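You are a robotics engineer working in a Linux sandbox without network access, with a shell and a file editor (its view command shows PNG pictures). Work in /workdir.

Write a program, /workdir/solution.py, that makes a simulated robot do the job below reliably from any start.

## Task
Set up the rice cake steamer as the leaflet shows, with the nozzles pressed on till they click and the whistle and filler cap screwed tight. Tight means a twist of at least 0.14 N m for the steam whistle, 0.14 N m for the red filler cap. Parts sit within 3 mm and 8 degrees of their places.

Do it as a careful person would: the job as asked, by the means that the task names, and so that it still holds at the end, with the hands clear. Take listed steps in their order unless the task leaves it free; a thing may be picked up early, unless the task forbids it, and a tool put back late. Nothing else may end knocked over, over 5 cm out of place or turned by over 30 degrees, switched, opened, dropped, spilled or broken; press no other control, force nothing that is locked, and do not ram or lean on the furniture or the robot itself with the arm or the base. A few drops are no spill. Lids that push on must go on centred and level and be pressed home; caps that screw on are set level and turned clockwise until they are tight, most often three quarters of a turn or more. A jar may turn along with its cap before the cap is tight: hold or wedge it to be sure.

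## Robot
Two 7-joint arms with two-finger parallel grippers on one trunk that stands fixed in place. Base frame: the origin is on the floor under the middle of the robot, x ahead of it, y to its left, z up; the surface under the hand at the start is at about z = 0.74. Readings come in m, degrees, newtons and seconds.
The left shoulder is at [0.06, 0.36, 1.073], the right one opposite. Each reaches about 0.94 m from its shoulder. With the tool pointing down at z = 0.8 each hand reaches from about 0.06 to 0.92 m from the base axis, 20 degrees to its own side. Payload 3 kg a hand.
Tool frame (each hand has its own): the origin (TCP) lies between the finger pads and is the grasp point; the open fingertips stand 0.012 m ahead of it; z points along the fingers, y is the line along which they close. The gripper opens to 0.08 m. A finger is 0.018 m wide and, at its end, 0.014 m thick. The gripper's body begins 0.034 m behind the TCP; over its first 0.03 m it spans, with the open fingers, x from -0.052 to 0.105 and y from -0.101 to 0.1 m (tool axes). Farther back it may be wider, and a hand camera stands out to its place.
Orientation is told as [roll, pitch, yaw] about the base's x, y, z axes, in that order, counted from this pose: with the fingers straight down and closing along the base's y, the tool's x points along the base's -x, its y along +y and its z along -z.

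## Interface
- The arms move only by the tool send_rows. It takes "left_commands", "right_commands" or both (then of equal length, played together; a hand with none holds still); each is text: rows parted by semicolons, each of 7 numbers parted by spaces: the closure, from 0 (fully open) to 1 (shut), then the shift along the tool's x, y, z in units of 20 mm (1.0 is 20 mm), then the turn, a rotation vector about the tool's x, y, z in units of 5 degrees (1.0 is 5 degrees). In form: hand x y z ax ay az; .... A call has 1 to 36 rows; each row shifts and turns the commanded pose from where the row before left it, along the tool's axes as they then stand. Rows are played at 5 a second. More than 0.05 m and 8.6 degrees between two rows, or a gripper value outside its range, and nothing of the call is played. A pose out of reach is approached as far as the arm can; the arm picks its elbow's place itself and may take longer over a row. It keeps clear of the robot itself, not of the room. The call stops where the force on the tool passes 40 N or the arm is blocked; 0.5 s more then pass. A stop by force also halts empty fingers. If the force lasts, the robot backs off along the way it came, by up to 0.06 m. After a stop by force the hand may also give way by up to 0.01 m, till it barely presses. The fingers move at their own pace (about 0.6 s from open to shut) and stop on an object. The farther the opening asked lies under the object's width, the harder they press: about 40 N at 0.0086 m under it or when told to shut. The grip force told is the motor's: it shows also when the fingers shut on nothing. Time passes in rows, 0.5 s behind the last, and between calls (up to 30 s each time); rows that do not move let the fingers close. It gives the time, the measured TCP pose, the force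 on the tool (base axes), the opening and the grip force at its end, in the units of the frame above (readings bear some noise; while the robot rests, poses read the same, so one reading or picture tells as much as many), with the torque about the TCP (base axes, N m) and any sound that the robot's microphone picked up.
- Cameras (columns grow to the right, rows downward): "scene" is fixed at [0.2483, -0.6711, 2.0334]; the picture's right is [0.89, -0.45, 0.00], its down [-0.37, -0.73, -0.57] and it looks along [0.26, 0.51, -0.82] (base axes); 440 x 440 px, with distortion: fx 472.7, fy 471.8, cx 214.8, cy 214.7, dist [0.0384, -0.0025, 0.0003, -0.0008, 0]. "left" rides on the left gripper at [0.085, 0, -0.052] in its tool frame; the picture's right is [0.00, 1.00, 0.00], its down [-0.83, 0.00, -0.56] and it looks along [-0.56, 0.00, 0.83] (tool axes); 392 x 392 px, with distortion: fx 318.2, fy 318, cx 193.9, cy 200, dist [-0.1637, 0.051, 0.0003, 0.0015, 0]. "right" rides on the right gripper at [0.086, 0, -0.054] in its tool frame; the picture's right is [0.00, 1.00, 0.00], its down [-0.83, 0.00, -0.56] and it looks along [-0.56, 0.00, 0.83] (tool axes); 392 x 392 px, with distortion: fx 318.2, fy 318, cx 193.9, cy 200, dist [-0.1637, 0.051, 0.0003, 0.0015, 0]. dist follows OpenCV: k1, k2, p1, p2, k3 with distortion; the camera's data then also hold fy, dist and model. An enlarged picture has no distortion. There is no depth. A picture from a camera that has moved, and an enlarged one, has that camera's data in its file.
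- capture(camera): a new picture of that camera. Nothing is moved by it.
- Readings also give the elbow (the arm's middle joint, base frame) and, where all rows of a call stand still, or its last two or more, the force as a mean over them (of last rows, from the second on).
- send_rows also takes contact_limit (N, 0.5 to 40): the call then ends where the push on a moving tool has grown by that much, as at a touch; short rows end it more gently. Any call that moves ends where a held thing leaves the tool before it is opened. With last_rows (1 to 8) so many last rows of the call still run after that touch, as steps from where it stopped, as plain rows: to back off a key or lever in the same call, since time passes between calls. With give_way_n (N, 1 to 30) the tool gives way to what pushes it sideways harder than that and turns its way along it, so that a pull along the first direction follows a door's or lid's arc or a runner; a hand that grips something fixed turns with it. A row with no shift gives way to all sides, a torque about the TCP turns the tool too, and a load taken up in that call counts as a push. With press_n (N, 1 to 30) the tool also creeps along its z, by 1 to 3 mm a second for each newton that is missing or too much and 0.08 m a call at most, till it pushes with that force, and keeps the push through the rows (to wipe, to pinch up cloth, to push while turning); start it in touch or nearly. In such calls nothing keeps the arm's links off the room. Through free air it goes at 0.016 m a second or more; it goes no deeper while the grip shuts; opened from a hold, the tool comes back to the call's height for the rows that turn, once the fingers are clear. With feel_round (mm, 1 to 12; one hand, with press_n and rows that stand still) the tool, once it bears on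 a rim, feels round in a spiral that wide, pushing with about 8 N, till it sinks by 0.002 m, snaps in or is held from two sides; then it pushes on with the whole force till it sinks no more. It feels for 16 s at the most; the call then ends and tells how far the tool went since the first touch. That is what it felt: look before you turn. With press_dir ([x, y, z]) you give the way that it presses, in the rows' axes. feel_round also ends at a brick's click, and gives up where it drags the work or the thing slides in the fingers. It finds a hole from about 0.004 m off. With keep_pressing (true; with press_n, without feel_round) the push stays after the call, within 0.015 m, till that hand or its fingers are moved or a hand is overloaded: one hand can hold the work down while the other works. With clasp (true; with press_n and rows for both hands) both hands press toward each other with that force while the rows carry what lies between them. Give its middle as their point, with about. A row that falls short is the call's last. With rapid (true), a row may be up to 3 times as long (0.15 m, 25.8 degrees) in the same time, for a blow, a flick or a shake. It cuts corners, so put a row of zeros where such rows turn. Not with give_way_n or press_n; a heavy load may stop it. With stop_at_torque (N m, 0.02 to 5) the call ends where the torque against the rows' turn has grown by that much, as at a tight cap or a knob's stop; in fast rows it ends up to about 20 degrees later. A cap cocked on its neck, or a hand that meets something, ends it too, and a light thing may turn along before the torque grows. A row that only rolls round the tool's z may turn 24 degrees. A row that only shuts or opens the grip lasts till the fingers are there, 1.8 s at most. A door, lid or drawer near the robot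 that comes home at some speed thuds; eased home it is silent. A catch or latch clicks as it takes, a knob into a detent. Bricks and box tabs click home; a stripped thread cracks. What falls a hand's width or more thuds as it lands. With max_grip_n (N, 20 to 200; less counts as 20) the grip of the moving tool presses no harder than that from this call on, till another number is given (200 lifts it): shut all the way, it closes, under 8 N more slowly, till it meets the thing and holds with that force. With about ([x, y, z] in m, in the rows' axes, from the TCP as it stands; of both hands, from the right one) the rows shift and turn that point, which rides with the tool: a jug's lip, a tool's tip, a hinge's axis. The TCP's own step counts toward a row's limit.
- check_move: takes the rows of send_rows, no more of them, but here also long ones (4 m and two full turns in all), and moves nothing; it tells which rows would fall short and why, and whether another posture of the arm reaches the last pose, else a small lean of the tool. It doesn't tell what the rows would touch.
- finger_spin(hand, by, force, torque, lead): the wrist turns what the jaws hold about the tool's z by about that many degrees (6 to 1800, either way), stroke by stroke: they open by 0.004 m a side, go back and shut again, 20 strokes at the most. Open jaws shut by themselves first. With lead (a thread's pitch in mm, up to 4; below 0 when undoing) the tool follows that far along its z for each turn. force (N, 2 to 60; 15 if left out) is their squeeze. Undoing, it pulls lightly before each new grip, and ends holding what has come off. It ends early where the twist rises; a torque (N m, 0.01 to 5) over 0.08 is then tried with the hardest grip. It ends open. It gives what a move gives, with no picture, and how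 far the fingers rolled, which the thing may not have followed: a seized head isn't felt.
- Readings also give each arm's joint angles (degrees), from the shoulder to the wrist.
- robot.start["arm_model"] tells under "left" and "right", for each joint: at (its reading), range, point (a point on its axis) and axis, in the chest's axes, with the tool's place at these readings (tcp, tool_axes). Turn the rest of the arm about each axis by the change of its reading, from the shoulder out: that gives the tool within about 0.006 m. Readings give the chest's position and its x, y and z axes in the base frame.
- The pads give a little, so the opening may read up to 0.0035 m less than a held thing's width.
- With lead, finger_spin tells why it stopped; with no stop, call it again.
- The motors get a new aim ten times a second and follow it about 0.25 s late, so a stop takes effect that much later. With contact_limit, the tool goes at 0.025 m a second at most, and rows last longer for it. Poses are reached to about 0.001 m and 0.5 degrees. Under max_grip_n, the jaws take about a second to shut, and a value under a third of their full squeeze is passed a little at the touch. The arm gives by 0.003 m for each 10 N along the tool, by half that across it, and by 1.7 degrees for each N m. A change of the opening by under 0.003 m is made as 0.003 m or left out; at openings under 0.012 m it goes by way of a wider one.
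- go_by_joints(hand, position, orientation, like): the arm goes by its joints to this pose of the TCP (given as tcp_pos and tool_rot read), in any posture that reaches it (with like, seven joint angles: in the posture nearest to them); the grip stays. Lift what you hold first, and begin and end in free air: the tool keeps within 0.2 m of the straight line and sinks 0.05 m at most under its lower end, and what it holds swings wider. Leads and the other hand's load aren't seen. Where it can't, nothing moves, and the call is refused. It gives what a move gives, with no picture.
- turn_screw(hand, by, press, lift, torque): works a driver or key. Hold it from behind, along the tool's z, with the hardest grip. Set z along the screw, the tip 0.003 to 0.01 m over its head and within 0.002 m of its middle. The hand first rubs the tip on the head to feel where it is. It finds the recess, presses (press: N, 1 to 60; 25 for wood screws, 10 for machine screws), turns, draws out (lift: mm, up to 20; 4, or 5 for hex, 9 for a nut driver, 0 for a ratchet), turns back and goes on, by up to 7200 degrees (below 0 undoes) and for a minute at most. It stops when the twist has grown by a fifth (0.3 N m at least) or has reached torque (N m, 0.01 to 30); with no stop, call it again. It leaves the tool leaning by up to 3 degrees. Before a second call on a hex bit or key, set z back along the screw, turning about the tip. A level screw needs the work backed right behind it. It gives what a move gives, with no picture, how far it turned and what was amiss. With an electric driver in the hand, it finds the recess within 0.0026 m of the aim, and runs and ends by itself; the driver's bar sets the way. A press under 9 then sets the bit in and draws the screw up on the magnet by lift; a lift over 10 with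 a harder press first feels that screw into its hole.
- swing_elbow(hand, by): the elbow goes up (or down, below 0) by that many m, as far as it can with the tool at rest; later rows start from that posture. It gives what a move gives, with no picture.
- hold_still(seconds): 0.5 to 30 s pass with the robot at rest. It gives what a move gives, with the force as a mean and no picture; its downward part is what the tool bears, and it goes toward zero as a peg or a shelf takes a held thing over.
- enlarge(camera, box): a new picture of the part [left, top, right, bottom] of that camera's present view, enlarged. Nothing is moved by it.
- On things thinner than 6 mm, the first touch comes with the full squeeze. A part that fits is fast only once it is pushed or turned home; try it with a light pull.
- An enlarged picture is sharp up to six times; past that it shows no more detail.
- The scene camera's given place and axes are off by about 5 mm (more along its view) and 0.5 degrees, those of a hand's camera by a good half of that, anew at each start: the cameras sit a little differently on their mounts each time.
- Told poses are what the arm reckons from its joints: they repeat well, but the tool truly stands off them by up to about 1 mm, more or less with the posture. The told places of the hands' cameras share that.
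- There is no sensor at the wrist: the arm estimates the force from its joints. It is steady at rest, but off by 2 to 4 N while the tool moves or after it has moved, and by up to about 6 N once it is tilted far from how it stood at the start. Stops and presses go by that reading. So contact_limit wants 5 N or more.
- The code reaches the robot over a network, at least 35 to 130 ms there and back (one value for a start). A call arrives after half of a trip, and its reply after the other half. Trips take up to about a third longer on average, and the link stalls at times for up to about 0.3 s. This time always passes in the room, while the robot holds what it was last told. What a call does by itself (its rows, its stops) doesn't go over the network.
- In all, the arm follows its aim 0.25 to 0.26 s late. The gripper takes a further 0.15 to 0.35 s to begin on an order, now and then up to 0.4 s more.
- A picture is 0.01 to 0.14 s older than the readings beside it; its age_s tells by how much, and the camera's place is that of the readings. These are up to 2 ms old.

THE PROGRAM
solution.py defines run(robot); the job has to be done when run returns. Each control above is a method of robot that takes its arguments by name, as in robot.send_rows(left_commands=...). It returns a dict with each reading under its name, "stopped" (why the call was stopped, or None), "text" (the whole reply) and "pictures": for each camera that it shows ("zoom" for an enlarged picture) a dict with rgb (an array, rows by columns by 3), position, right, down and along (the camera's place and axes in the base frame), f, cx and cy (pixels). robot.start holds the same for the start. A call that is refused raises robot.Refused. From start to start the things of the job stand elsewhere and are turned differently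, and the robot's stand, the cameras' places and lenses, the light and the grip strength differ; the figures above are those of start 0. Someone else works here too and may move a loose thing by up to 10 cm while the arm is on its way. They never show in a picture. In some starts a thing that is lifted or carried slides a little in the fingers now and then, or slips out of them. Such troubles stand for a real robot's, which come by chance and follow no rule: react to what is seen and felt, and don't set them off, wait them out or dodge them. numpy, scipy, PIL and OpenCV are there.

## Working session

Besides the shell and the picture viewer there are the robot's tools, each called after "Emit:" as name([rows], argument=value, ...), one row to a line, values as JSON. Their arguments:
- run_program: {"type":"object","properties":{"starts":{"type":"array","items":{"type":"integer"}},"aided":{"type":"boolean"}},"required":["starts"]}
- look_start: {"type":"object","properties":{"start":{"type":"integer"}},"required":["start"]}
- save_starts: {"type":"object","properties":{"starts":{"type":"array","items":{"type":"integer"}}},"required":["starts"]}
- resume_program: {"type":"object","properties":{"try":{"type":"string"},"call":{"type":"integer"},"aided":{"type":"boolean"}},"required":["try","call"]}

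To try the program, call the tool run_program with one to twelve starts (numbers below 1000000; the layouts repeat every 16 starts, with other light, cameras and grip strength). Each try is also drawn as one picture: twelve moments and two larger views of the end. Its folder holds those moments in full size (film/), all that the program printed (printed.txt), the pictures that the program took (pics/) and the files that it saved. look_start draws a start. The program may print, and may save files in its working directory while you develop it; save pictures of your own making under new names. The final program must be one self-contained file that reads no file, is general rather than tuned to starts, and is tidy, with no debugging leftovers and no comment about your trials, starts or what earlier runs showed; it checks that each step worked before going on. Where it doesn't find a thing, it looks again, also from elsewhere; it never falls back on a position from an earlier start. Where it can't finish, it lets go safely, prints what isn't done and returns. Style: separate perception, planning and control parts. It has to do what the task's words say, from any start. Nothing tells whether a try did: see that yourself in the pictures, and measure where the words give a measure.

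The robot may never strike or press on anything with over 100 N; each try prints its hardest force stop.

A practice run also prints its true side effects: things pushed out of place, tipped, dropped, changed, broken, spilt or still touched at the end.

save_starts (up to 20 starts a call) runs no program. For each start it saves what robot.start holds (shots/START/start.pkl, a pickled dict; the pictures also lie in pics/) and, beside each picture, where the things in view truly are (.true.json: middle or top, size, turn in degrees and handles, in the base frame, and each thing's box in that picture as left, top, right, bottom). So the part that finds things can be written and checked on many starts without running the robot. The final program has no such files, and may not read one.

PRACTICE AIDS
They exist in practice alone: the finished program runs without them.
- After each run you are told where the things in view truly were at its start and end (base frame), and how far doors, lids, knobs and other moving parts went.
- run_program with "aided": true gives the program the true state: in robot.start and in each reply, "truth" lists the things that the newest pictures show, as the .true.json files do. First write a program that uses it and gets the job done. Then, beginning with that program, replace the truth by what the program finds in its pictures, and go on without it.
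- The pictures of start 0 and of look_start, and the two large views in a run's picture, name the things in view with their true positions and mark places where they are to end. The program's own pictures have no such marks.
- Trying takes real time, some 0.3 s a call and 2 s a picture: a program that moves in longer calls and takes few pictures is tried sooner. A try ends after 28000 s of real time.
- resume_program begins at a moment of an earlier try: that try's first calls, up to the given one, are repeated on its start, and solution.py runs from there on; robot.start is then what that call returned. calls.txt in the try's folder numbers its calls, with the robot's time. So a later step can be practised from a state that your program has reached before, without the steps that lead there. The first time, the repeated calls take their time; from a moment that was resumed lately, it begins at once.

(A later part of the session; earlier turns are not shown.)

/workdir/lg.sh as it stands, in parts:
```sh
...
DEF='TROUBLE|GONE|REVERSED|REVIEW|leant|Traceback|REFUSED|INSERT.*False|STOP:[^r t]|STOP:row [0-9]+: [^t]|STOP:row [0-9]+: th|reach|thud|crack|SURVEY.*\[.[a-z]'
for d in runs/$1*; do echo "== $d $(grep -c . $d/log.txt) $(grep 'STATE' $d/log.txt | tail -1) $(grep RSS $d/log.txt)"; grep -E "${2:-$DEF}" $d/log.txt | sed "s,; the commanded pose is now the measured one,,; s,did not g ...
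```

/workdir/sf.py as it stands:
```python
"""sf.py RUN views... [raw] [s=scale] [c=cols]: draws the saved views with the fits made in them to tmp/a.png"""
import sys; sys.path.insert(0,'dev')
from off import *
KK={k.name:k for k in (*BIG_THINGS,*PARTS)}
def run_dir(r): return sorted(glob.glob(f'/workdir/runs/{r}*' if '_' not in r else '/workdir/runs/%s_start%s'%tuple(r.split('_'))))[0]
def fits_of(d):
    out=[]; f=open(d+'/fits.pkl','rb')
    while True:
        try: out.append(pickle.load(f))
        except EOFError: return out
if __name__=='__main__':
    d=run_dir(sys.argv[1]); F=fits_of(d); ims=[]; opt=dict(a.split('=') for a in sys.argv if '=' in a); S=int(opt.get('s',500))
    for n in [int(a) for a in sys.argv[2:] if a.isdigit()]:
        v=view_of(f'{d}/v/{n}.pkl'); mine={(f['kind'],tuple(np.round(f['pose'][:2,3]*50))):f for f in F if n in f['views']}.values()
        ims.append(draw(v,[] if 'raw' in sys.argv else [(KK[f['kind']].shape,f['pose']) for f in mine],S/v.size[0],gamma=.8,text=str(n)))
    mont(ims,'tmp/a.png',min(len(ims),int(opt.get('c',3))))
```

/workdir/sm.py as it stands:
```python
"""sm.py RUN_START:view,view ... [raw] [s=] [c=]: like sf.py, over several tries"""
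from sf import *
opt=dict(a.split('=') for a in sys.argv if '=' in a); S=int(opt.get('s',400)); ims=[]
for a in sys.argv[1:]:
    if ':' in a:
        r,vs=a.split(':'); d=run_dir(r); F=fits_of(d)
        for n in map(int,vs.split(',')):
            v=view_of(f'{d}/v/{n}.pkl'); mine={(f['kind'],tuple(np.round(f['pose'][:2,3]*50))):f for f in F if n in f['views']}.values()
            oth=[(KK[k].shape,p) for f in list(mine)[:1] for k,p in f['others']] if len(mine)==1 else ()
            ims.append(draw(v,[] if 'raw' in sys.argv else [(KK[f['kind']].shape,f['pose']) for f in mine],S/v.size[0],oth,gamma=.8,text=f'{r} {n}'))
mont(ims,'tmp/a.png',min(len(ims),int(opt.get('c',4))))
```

```bash
cd /workdir && awk '/STATE.*lid 0/{f=1} /STATE.*cap/{exit} f' runs/031_start84/log.txt | grep -vE "w79\.|w80\.|go_b" | sed 's/; the commanded pose is now the measured one//' | cut -c1-215 | head -84
```

```text
STATE 54 lid 0 cpu 14 real 88
PLAN lid [846.8 402.0 761.0] t0 mount left lean8 op32 c3.2/5.3
    locate boiler [10, 11, 12] s0.78 n908 [0.6 -1.6 -0.1](-0.2 -0.2 0.1)
  #80 t72 send l n2 [862.8 410.3 829.4] [0.2, -8.1, -64.9] F [-0.7, -0.9, -1.5] w32.8/0 
    locate lid [13] s0.89 n286 [-0.8 -0.7 -0.1](0.1 0.1 0.2)
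  #82 t73 send l n2 [861.7 409.6 809.0] [0.2, -8.1, -64.9] F [-0.4, -0.2, 0.8] w32.8/0 
  #83 t75 send l n9 contact_limit=8 [861.7 410.0 769.8] [0.2, -8.1, -64.9] F [0.9, -2.4, 1.5] w32.8/0 
    locate lid [14] s0.84 n179 [-0.3 0.5 -0.2](-0.1 0.1 -0.0)
    locate lid [13, 14] s0.81 n464 [-0.2 0.3 -0.2](-0.0 0.0 0.0)
  #85 t76 send l n2 contact_limit=8 [861.7 410.0 769.8] [0.2, -8.1, -64.9] F [1.0, -2.6, 1.5] w32.8/0 
  #86 t78 send l n2 [861.7 410.0 769.8] [0.2, -8.1, -64.9] F [1.3, -2.7, 1.6] w23.4/34 
  #87 t79 send l n5 [861.8 409.4 798.9] [0.3, -8.1, -64.9] F [-0.7, -0.8, -4.9] w23.4/33 
    locate_held lid [15] s0.85 n170 [0.2 0.0 0.6](0.2 0.1 -0.0)
  #92 t87 send l n27 [517.9 -22.2 938.2] [0.2, -8.1, -22.6] F [0.0, -0.3, -3.3] w23.4/33 
    locate_held lid [16] s0.84 n172 [-0.0 0.0 0.3](0.0 0.1 0.0)
  #97 t91 send l n7 [524.4 -24.7 879.3] [0.3, -8.1, -22.1] F [0.3, -0.9, -5.1] w23.4/33 
  #98 t92 send l n4 contact_limit=8 [524.4 -24.7 866.3] [0.3, -8.1, -22.1] F [-0.5, -0.7, -2.7] w23.4/33 
  #99 t94 send l n3 contact_limit=8 [525.0 -24.5 858.3] [0.1, -8.4, -22.1] F [-0.8, -1.9, -2.1] w23.4/32 
  #100 t95 send l n7 contact_limit=6 [525.1 -24.6 854.9] [0.1, -8.5, -22.1] F [-1.7, -0.4, -2.6] w23.4/33 STOP:row 4: touch
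  #101 t98 send l n15 press_n=9 [525.0 -25.0 854.8] [0.4, -8.5, -22.1] F [-2.8, 1.9, 5.4] w23.4/33 
  #102 t100 send l n2 [525.0 -25.0 854.8] [0.3, -8.5, -22.1] F [-1.9, 0.5, 2.8] w23.4/33 
  #103 t116 send l n5 press_n=9 feel_round=4 [525.5 -25.2 853.3] [0.3, -8.1, -22.5] F [-1.8, -0.5, 3.9] w23.7/33  the left tool went since the first touch: [0.0004, -0.0002, -0.0014]
  #104 t117 send l n2 [525.5 -25.2 853.3] [0.2, -8.2, -22.5] F [0.0, -1.4, 0.6] w23.7/33 
INSERT lid False [0.5 0.0 6.9](0.1 -0.0 -0.3) lean8
  #105 t119 send l n5 [525.6 -25.2 882.5] [0.2, -8.2, -22.0] F [1.8, 0.0, -5.0] w23.7/33 
TROUBLE do the lid does not go into its place
  #106 t124 send l n17 [622.9 124.4 815.3] [-2.1, -8.7, -29.3] F [2.8, -0.7, 1.3] w0.0/26 STOP:row 17: the force on the tool passed its limit at 112 N (the readings are from after the stop)
  #107 t126 send l n4 [622.0 124.7 873.7] [-2.1, -8.7, -29.8] F [1.6, 0.7, -1.0] w0.0/26 
STATE 107 stock cpu 23 real 211
  #108 t129 send l n14 [359.6 497.7 1171.0] [0.2, 9.9, 0.0] F [0.9, -1.4, -1.5] w0.0/26 
SURVEY 17 24 missing [] changed ['boiler [482.4 34.0 782.5] t0', 'lid [619.7 108.6 799.3] t45']
STATE 155 lid 0 cpu 205 real 445
PLAN lid [619.9 108.0 799.0] t45 mount left lean45 op32 c6.2/7.9
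    locate boiler [26, 27, 28] s0.80 n821 [1.8 -1.4 -0.2](-0.0 0.0 -0.0)
  #181 t207 send l n2 [629.3 123.9 851.9] [-40.7, -20.3, -52.6] F [-0.3, -1.5, -0.7] w32.8/0 
    locate lid [29] s0.78 n223 [0.1 -0.1 -1.2](0.2 -0.3 0.2)
  #183 t208 send l n2 [629.2 124.1 832.5] [-40.9, -20.2, -52.6] F [-0.8, -1.7, -1.1] w32.8/0 
  #184 t210 send l n10 contact_limit=8 [629.7 124.3 818.4] [-40.9, -20.2, -52.6] F [0.1, 1.7, -0.3] w32.8/0 STOP:row 5: touch
TROUBLE do the hand met something over the lid
  #185 t211 send l n5 [629.2 123.9 878.1] [-40.9, -20.2, -52.6] F [0.7, -1.0, -2.0] w32.8/0 
STATE 185 stock cpu 211 real 500
  #186 t215 send l n15 [359.9 499.6 1170.2] [0.1, 9.8, 0.2] F [1.2, -1.2, -2.3] w32.8/0 
SURVEY 30 37 missing [] changed []
SURVEY 30 45 missing [] changed []
STATE 277 lid 0 cpu 699 real 1114
PLAN lid [619.5 107.8 799.1] t45 mount left lean40 op32 c5.8/8.2
    locate boiler [47, 48, 49] s0.80 n838 [1.5 -1.9 -0.7](0.0 0.0 -0.1)
  #303 t359 send l n2 [627.7 123.8 852.9] [-38.9, 12.6, -0.5] F [-0.5, -0.9, -0.8] w33.0/0 
    locate lid [50] s0.80 n273 [-0.3 0.6 -1.0](-0.1 -0.0 0.1)
  #305 t360 send l n2 [627.1 125.2 832.7] [-38.9, 12.6, -0.5] F [-0.3, -2.4, 0.3] w33.0/0 
  #306 t362 send l n10 contact_limit=8 [628.8 125.5 817.7] [-38.9, 12.6, -0.5] F [-0.8, 0.3, -1.4] w33.0/0 STOP:row 6: touch
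TROUBLE do the hand met something over the lid
  #307 t363 send l n4 [627.3 124.4 877.4] [-38.9, 12.5, -0.5] F [-0.8, -2.5, 0.6] w33.0/0 
STATE 307 stock cpu 705 real 1180
  #308 t367 send l n15 [360.7 498.7 1172.2] [0.3, 9.9, 0.1] F [-0.1, -1.1, -1.1] w33.0/0 
SURVEY 51 58 missing [] changed ['whistle [523.2 141.0 770.0] t0']
STATE 355 lid 0 cpu 851 real 1379
PLAN lid [619.7 108.0 799.1] t45 mount left lean43 op32 c6.7/8.6
    locate boiler [60, 61, 62] s0.84 n616 [1.7 -1.7 -0.2](-0.0 -0.2 0.2)
  #381 t453 send l n2 [628.1 123.9 852.2] [-26.0, 35.2, 22.1] F [-0.2, -0.6, 0.9] w32.8/0 
    locate lid [63] s0.80 n209 [-0.3 -0.2 -0.9](0.2 -0.1 0.1)
  #383 t454 send l n2 [628.6 123.8 832.3] [-26.0, 35.2, 22.1] F [-0.1, -0.8, -0.6] w32.8/0 
  #384 t456 send l n9 contact_limit=8 [628.9 124.3 817.0] [-25.9, 35.2, 22.1] F [0.8, -0.1, -0.5] w32.8/0 STOP:row 5: touch
TROUBLE do the hand met something over the lid
  #385 t457 send l n5 [628.2 123.6 876.8] [-25.9, 35.2, 22.1] F [-1.2, 0.0, -0.6] w32.8/0 
STATE 385 stock cpu 856 real 1438
  #386 t461 send l n15 [357.8 498.2 1171.1] [0.0, 10.0, 0.5] F [1.2, 0.2, -1.8] w32.8/0 
SURVEY 64 71 missing [] changed ['whistle [465.6 -187.0 750.3] t96']
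SURVEY 64 79 missing [] changed []
STATE 477 lid 0 cpu 1277 real 1987
PLAN lid [619.5 107.1 799.0] t45 mount left lean42 op32 c6.7/8.5
    locate boiler [81, 82, 83] s0.87 n713 [1.8 -2.0 -0.4](-0.0 -0.2 0.1)
  #503 t597 send l n2 [628.6 123.0 852.7] [-25.3, -35.2, -82.3] F [-1.1, -1.8, -0.3] w32.5/0 
    locate lid [84] s0.80 n198 [0.4 0.5 -0.9](0.0 0.1 -0.2)
  #505 t599 send l n2 [628.9 123.3 832.8] [-25.3, -35.2, -82.3] F [0.4, -1.7, 0.7] w32.5/0 
  #506 t601 send l n10 contact_limit=8 [629.8 123.6 791.8] [-25.3, -35.2, -82.3] F [-0.1, -0.8, 1.6] w32.5/0 
    locate lid [85] s0.79 n108 [-0.3 0.5 0.1](0.2 0.1 0.3)
    locate lid [84, 85] s0.76 n302 [-0.2 0.2 0.1](0.1 0.1 0.2)
  #508 t603 send l n2 contact_limit=8 [629.8 123.7 792.0] [-25.3, -35.2, -82.3] F [0.0, -0.7, 1.5] w32.5/0 
  #509 t604 send l n2 [629.8 123.8 792.1] [-25.3, -35.2, -82.3] F [0.7, -0.8, 0.5] w23.4/33 
  #510 t606 send l n5 [629.1 123.6 821.8] [-25.2, -35.1, -82.4] F [-0.9, -0.4, -6.1] w23.4/33 
    locate_held lid [86] s0.83 n103 [0.9 -0.1 0.1](0.0 0.2 -0.3)
  #515 t611 send l n13 [490.6 46.4 938.2] [0.3, 2.0, -82.9] F [-0.7, 0.2, -3.7] w23.4/33 
    locate_held lid [87] s0.84 n104 [0.2 0.1 -0.0](0.1 0.1 0.2)
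```

View /workdir/runs/031_start84/film.png

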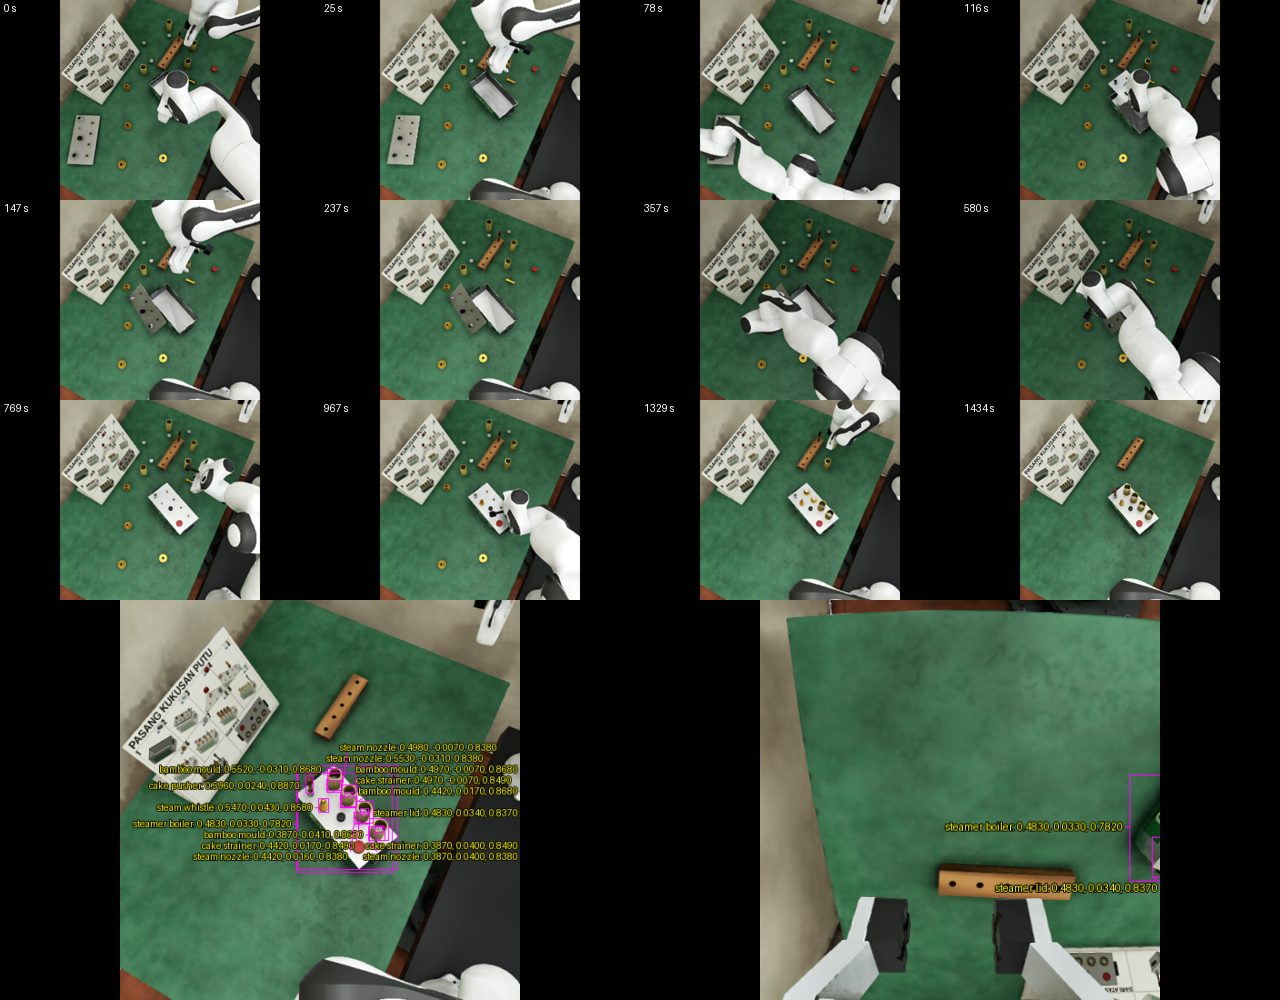

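```bash
cd /workdir && F='s/; the commanded pose is now the measured one//'; echo 88; grep -E "PLAN whis|locate.*whis|INSERT whis|seated.*whis|TROUBLE|SURVEY|GONE|STOP.*touch" runs/031_start88/log.txt | awk '/PLAN whis/{f=1} f' | sed "$F" | cut -c1-170 | head -40; echo 85; grep -B7 -m1 "TROUBLE" runs/031_start85/log.txt | cut -c1-170; grep -E "PLAN (whis|lid)|SURVEY" runs/031_start85/log.txt | cut -c1-170; echo 81;  grep -B3 -m1 "TROUBLE" runs/031_start81/log.txt | sed "$F" | cut -c1-200; grep -A3 -m1 "TROUBLE" runs/031_start81/log.txt | sed "$F" | cut -c1-170; grep SURVEY runs/031_start81/log.txt | cut -c1-170;  echo 82; grep -E "PLAN (mould|pusher)|seated.*pusher|locate_held pusher|SURVEY|left the tool" runs/031_start82/log.txt | grep -v TROUBLE | sed "$F" | cut -c1-170
```

```text
88
PLAN whistle [764.8 -107.1 750.3] t96 mount right lean40 op54 c13.8/20.0
    locate whistle [29] s0.88 n237 [0.3 -0.4 -0.3](0.0 -0.0 -0.3)
    locate whistle [30] s0.88 n243 [0.3 0.1 0.6](-0.0 0.0 1.1)
    locate whistle [29, 30] s0.89 n482 [0.1 0.1 0.5](0.1 -0.0 0.3)
    locate_held whistle [31] s0.56 n239 [3.2 -0.2 -4.2](0.4 4.2 -3.1)
    locate_held whistle [32] s0.80 n208 [6.4 -1.1 11.4](0.0 -0.5 -0.1)
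  #196 t289 send r n8 contact_limit=6 [675.2 94.2 897.5] [5.6, -60.3, 115.8] F [-1.8, -2.2, 2.8] w13.7/35 STOP:row 4: touch
INSERT whistle True [-0.2 5.3 4.7](0.2 0.0 -2.0) lean61
    seated check_seat False whistle [33] s0.48 n157 [-5.3 -2.1 -1.1](-5.4 -6.2 90.0)
TROUBLE do the whistle does not sit where it should
SURVEY 34 41 missing [] changed ['whistle [662.9 129.4 837.0] t96']
    seated review False whistle [43] s0.46 n179 [-3.4 5.0 -0.0](-0.3 -9.5 -179.7)
    locate whistle [49] s0.31 n140 [-0.9 -0.1 -0.2](-0.0 -0.0 0.7)
GONE 49 ['whistle [662.9 129.4 837.0] t96']
PLAN whistle [662.9 129.4 837.0] t96 mount left lean25 op36 c7.9/15.3
    locate whistle [50] s0.53 n135 [-0.7 2.4 1.2](-0.0 -0.0 -2.1)
  #277 t403 send l n11 contact_limit=8 [659.5 147.7 893.5] [-0.4, -25.3, -57.3] F [-1.0, 2.0, 2.7] w35.8/0 STOP:row 2: touch
TROUBLE do the hand met something over the whistle
SURVEY 51 58 missing [] changed []
    seated review False whistle [60] s0.47 n188 [-2.3 4.8 0.4](1.6 6.9 134.8)
SURVEY 51 73 missing [] changed []
    seated review False whistle [75] s0.46 n188 [-2.3 4.8 0.5](1.4 6.9 134.8)
    locate whistle [81] s0.51 n191 [-0.4 2.1 0.7](-0.1 -0.0 -4.0)
PLAN whistle [662.2 129.5 837.7] t97 mount right lean46 op78 c11.0/16.7
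    locate whistle [82] s0.26 n219 [0.0 0.2 -0.1](-0.0 -0.0 0.7)
TROUBLE do the whistle is not where it was
SURVEY 83 90 missing [] changed ['whistle [667.2 106.1 857.4] t0']
    seated review False whistle [92] s0.45 n179 [-0.4 4.2 0.3](-0.4 8.6 179.8)
PLAN whistle [659.4 112.7 853.3] t30 mount left lean0 op24 c1.4/5.3
    locate whistle [99] s0.93 n138 [-0.6 0.8 6.2](0.4 0.5 -0.8)
    locate whistle [100] s0.91 n200 [-0.1 0.5 0.4](-0.1 -0.1 0.6)
    locate whistle [99, 100] s0.93 n360 [-0.1 0.3 0.4](-0.1 -0.1 0.3)
    locate_held whistle [101] s0.98 n135 [0.4 0.1 -6.6](-0.1 0.6 -0.2)
    locate_held whistle [102] s0.96 n130 [-0.0 0.0 -0.0](0.1 -0.2 0.1)
  #494 t643 send l n8 contact_limit=6 [670.4 104.8 872.7] [-0.1, 30.0, -133.1] F [0.2, 2.5, 2.1] w14.8/35 STOP:row 6: touch
INSERT whistle True [0.4 -0.1 3.3](-0.1 -0.1 0.0) lean30
    seated check_seat True whistle [103] s0.90 n190 [0.5 0.5 0.9](0.0 -0.4 -0.0)
    locate whistle [104] s0.95 n219 [-0.5 0.5 1.1](-0.2 -0.1 -0.1)
    locate whistle [105] s0.93 n227 [0.1 0.2 -0.9](-0.2 -0.3 0.1)
    locate whistle [104, 105] s0.91 n447 [0.7 -0.2 -1.3](0.2 0.3 0.3)
85
    locate whistle [29] s0.88 n246 [-0.4 -0.1 -0.8](0.1 0.0 0.2)
  #181 t257 send l n2 [745.4 199.7 800.6] [-10.4, 41.6, 44.1] F [0.8, -0.9, 1.5] w51.8/0 
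  #182 t259 send l n9 contact_limit=8 [745.5 199.1 761.4] [-10.5, 41.6, 44.1] F [-0.8, -2.0, 1.7] w51.8/0 
    locate whistle [30] s0.94 n244 [0.2 -0.3 0.7](-0.2 -0.0 0.4)
    locate whistle [29, 30] s0.86 n490 [-0.0 -0.1 0.6](-0.4 -0.1 -0.1)
  #184 t260 send l n2 contact_limit=8 [745.5 199.2 761.4] [-10.4, 41.6, 44.1] F [-0.7, -2.0, 1.8] w51.8/0 
  #185 t262 send l n2 [745.8 199.3 760.6] [-10.9, 41.7, 43.7] F [-1.3, -1.8, 1.1] w0.0/30 STOP:row 2: the held thing left the tool; the commanded pose is now the measured
TROUBLE do the fingers did not shut on the whistle as they should
SURVEY 1 8 missing [] changed []
PLAN lid [720.9 623.3 760.5] t0 mount left lean0 op32 c1.5/3.0
PLAN whistle [745.3 181.2 750.4] t96 mount left lean43 op52 c21.1/27.2
SURVEY 31 38 missing [] changed ['whistle [727.4 142.5 750.3] t96']
PLAN whistle [727.5 142.6 750.3] t97 set down left lean27 op74 c17.2/37.3
PLAN whistle [492.3 -176.0 750.3] t96 mount right lean26 op24 c4.3/11.8
81
  #87 t78 send l n5 [841.7 557.6 798.1] [-0.2, -7.8, 3.0] F [1.5, 1.1, -3.5] w23.3/38 
    locate_held lid [15] s0.90 n168 [0.7 0.2 1.3](0.1 -0.5 0.1)
  #92 t81 send l n23 [838.3 549.6 863.2] [0.1, -7.8, 1.1] F [1.1, 0.0, 1.2] w0.0/30 STOP:row 4: the held thing left the tool
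TROUBLE do the left arm did not get through (stopped in row 4 (left hand): the held thing left the tool)
TROUBLE do the left arm did not get through (stopped in row 4 (left hand): the held thing left the tool)
  #93 t83 send l n5 [838.2 548.8 923.6] [0.1, -7.8, 1.2] F [0.9, 0.0, 2.1] w0.0/30 
STATE 93 stock cpu 22 real 151
  #94 t86 send l n14 [359.9 500.1 1170.8] [0.0, 10.0, 0.0] F [1.6, -2.2, -0.4] w0.0/29 
SURVEY 1 8 missing [] changed []
SURVEY 16 23 missing [] changed ['lid [842.1 575.9 760.7] t0']
SURVEY 40 47 missing [] changed ['filler cap [466.5 151.6 747.1] t0']
82
SURVEY 1 8 missing [] changed []
PLAN mould [714.0 -310.4 776.1] t0 mount right lean0 op47 c1.4/2.9
PLAN mould [750.3 43.3 776.0] t0 mount left lean0 op47 c1.6/3.1
  #482 t774 send l n18 [733.1 58.1 893.4] [-0.3, -0.1, -112.4] F [2.3, -1.7, 0.0] w4.6/0 STOP:row 4: the held thing left the tool
SURVEY 92 99 missing [] changed ['mould [689.0 -168.7 759.0] t90']
PLAN mould [396.6 43.2 776.1] t0 mount right lean0 op47 c1.6/3.2
PLAN mould [914.8 -278.4 776.0] t0 mount right lean26 op47 c4.0/7.7
  #593 t891 send r n28 [892.6 -247.5 876.4] [-0.2, -25.3, 3.8] F [-2.0, 0.8, -1.9] w0.0/26 STOP:row 4: the held thing left the tool
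SURVEY 119 126 missing [] changed ['mould [873.0 -226.1 759.0] t90']
PLAN mould [690.1 -168.2 759.1] t90 set down right lean0 op47 c2.5/19.3
PLAN mould [379.6 61.4 759.1] t90 set down left lean46 op47 c5.3/16.3
PLAN mould [420.3 -100.2 776.1] t0 mount left lean0 op47 c1.5/3.0
PLAN mould [872.8 -225.3 759.1] t90 set down right lean10 op80 c6.3/23.9
PLAN mould [383.6 139.9 759.1] t90 set down left lean54 op47 c6.0/16.9
PLAN mould [320.7 -10.6 776.1] t0 mount left lean0 op47 c1.9/3.4
PLAN mould [420.0 -99.6 776.0] t180 set down left lean38 op47 c5.6/27.0
PLAN mould [380.0 58.1 759.1] t90 set down right lean38 op47 c4.6/16.9
  #826 t1267 send r n22 [379.9 84.5 825.7] [5.5, 33.7, 95.1] F [-0.4, 2.2, -1.5] w0.0/26 STOP:row 4: the held thing left the tool
SURVEY 172 179 missing [] changed ['mould [379.3 65.7 759.0] t90']
PLAN mould [379.9 65.2 759.1] t90 set down right lean38 op47 c4.6/16.7
PLAN mould [391.8 -20.5 776.1] t0 mount left lean0 op47 c1.7/3.2
PLAN pusher [607.7 -230.8 799.0] t0 mount right lean8 op27 c2.1/4.6
    locate_held pusher [201] s0.90 n151 [1.4 0.2 -4.2](-0.3 -0.7 -0.0)
    locate_held pusher [202] s0.89 n148 [-0.1 -0.1 -0.0](0.2 -0.3 0.0)
    seated check_seat False pusher [203] s0.89 n121 [-2.4 -0.8 -0.1](0.5 -2.4 -0.0)
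SURVEY 204 211 missing [] changed []
PLAN pusher [542.2 292.2 887.3] t5 mount left lean0 op27 c1.7/3.8
    locate_held pusher [221] s0.85 n151 [1.1 -0.2 0.0](0.4 0.6 0.0)
    locate_held pusher [222] s0.84 n144 [0.1 0.1 -0.1](0.0 -0.2 -0.0)
    seated check_seat True pusher [223] s0.93 n129 [-1.0 -0.3 -0.5](0.1 -1.1 0.0)
```

```bash
cd /workdir && export OMP_NUM_THREADS=1 OPENBLAS_NUM_THREADS=1 && grep -A12 "locate_held whistle \[31\]" runs/031_start88/log.txt | cut -c1-260; grep -h "INSERT" runs/0[23][0-9]*/log.txt | python3 -c "
import sys,re,numpy as np
for l in sys.stdin:
    v=np.array(re.search(r'\[(.*)\]',l)[1].split(),float)
    if np.hypot(*v[:2])>1.5: print(l.strip())
"; python3 sm.py 031_88:31,32,33,43,50,82 s=420 c=3
```

```text
    locate_held whistle [31] s0.56 n239 [3.2 -0.2 -4.2](0.4 4.2 -3.1)
  #191 t283 send r n19 [694.7 63.0 919.3] [5.6, -60.3, 115.8] F [-1.8, -1.7, 1.8] w13.7/35 
    locate_held whistle [32] s0.80 n208 [6.4 -1.1 11.4](0.0 -0.5 -0.1)
    locate lid [32] s0.77 n206 [-0.0 0.3 1.7](0.3 0.3 -0.1)
  #193 t285 send r n5 [675.2 93.9 922.6] [5.6, -60.3, 115.8] F [-2.2, -0.3, 3.1] w13.7/35 
  #194 t287 send r n4 contact_limit=8 [675.3 93.9 909.4] [5.6, -60.3, 115.8] F [-0.8, -2.4, 2.8] w13.7/35 
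  #195 t288 send r n3 contact_limit=8 [675.3 93.9 901.9] [5.6, -60.3, 115.8] F [-2.2, -1.9, 1.7] w13.7/35 
  #196 t289 send r n8 contact_limit=6 [675.2 94.2 897.5] [5.6, -60.3, 115.8] F [-1.8, -2.2, 2.8] w13.7/35 STOP:row 4: touch
  #197 t293 send r n15 press_n=9 [675.3 94.0 897.4] [5.6, -60.5, 115.4] F [-3.1, -2.3, 10.0] w13.7/35 
  #198 t294 send r n2 [675.1 94.1 898.9] [5.7, -60.4, 115.3] F [-1.3, -1.8, 3.3] w13.7/35 
  #199 t311 send r n5 press_n=9 feel_round=4 [674.6 99.1 893.3] [6.0, -60.8, 113.2] F [-3.5, -2.8, 9.4] w13.7/34  the right tool went since the first touch: [-0.0009, 0.0049, -0.0044]
  #200 t312 send r n2 [674.8 99.0 893.3] [5.9, -60.5, 113.3] F [-0.1, -2.7, 1.7] w13.7/35 
INSERT whistle True [-0.2 5.3 4.7](0.2 0.0 -2.0) lean61
INSERT whistle True [-1.2 1.6 2.6](-0.3 0.1 0.2) lean70
INSERT nozzle False [1.9 0.2 21.6](-0.4 -0.4 0.1) lean1
INSERT nozzle False [1.6 0.2 24.5](-0.1 -0.3 -0.1) lean5
INSERT nozzle False [1.7 -0.7 16.9](-0.2 -0.3 0.4) lean1
INSERT strainer True [1.4 0.7 4.5](0.1 -0.3 -0.3) lean33
INSERT mould False [-1.1 2.7 12.7](-0.9 -0.1 -3.4) lean1
INSERT mould False [1.5 -5.6 11.5](0.5 -0.7 -2.0) lean3
INSERT mould False [8.3 -5.8 9.8](0.7 0.2 -2.5) lean5
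INSERT mould True [2.7 2.5 2.1](1.5 1.9 0.4) lean2
INSERT whistle True [-1.3 1.8 4.1](-0.1 -0.1 -0.1) lean71
INSERT nozzle False [1.7 -0.1 18.5](-0.1 0.1 -0.1) lean0
INSERT strainer True [1.3 1.5 1.9](0.0 -0.4 0.0) lean0
INSERT strainer True [2.1 1.0 1.6](0.4 0.0 0.2) lean25
INSERT mould True [1.3 1.0 1.5](0.2 -0.5 -0.1) lean1
INSERT mould True [1.4 0.9 1.3](0.2 -0.4 -0.3) lean0
INSERT mould True [1.5 0.3 1.2](0.2 -0.2 0.1) lean26
INSERT strainer True [1.6 -1.2 1.2](-0.1 -0.6 -0.3) lean0
INSERT strainer True [1.5 -0.9 1.2](0.1 -0.0 -0.2) lean0
INSERT mould True [1.6 -0.4 2.9](0.0 -0.2 0.1) lean0
INSERT filler cap True [-1.3 -2.8 4.7](0.1 -0.4 0.1) lean27
INSERT strainer True [2.3 -0.9 2.1](-0.2 -0.2 -0.1) lean0
INSERT whistle True [4.3 0.1 2.2](-0.2 -0.9 0.1) lean1
INSERT strainer True [1.0 -1.4 2.0](-0.1 -0.0 -0.0) lean40
INSERT whistle True [-0.5 -2.6 4.1](0.2 -0.2 0.0) lean71
INSERT strainer True [2.8 -2.0 0.6](-0.0 -0.2 -0.1) lean0
INSERT strainer True [1.0 -3.2 4.4](0.6 -0.3 -0.1) lean41
INSERT whistle True [2.4 -1.0 2.9](0.3 -0.0 0.1) lean52
INSERT strainer True [1.6 0.2 2.4](0.4 -0.4 -0.0) lean9
INSERT strainer True [1.9 1.3 0.3](0.1 -0.4 0.3) lean25
INSERT whistle True [-1.2 1.5 3.0](-0.3 -0.1 -0.1) lean70
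INSERT strainer True [1.6 -0.1 0.5](0.1 -0.3 -0.2) lean0
INSERT mould True [2.4 -0.6 0.2](0.1 -0.7 -0.4) lean16
INSERT strainer True [1.0 1.5 1.8](0.2 -0.3 -0.1) lean0
INSERT strainer True [2.0 -1.3 2.6](-0.3 -0.1 0.1) lean0
INSERT strainer True [1.8 -0.6 1.7](-0.2 -0.3 -0.1) lean0
INSERT mould True [1.9 -1.2 1.8](-0.1 -0.3 -0.2) lean0
INSERT mould True [1.5 -0.3 1.9](0.2 -0.2 -0.0) lean0
INSERT whistle True [-2.9 0.4 3.3](-0.1 0.1 -0.1) lean70
INSERT strainer True [1.6 0.1 0.5](-0.2 -0.1 0.0) lean20
INSERT whistle True [-0.2 5.3 4.7](0.2 0.0 -2.0) lean61
INSERT strainer True [1.7 0.7 1.5](0.2 0.0 -0.1) lean8
INSERT mould True [1.6 0.5 1.8](0.4 -0.3 -0.1) lean0
```

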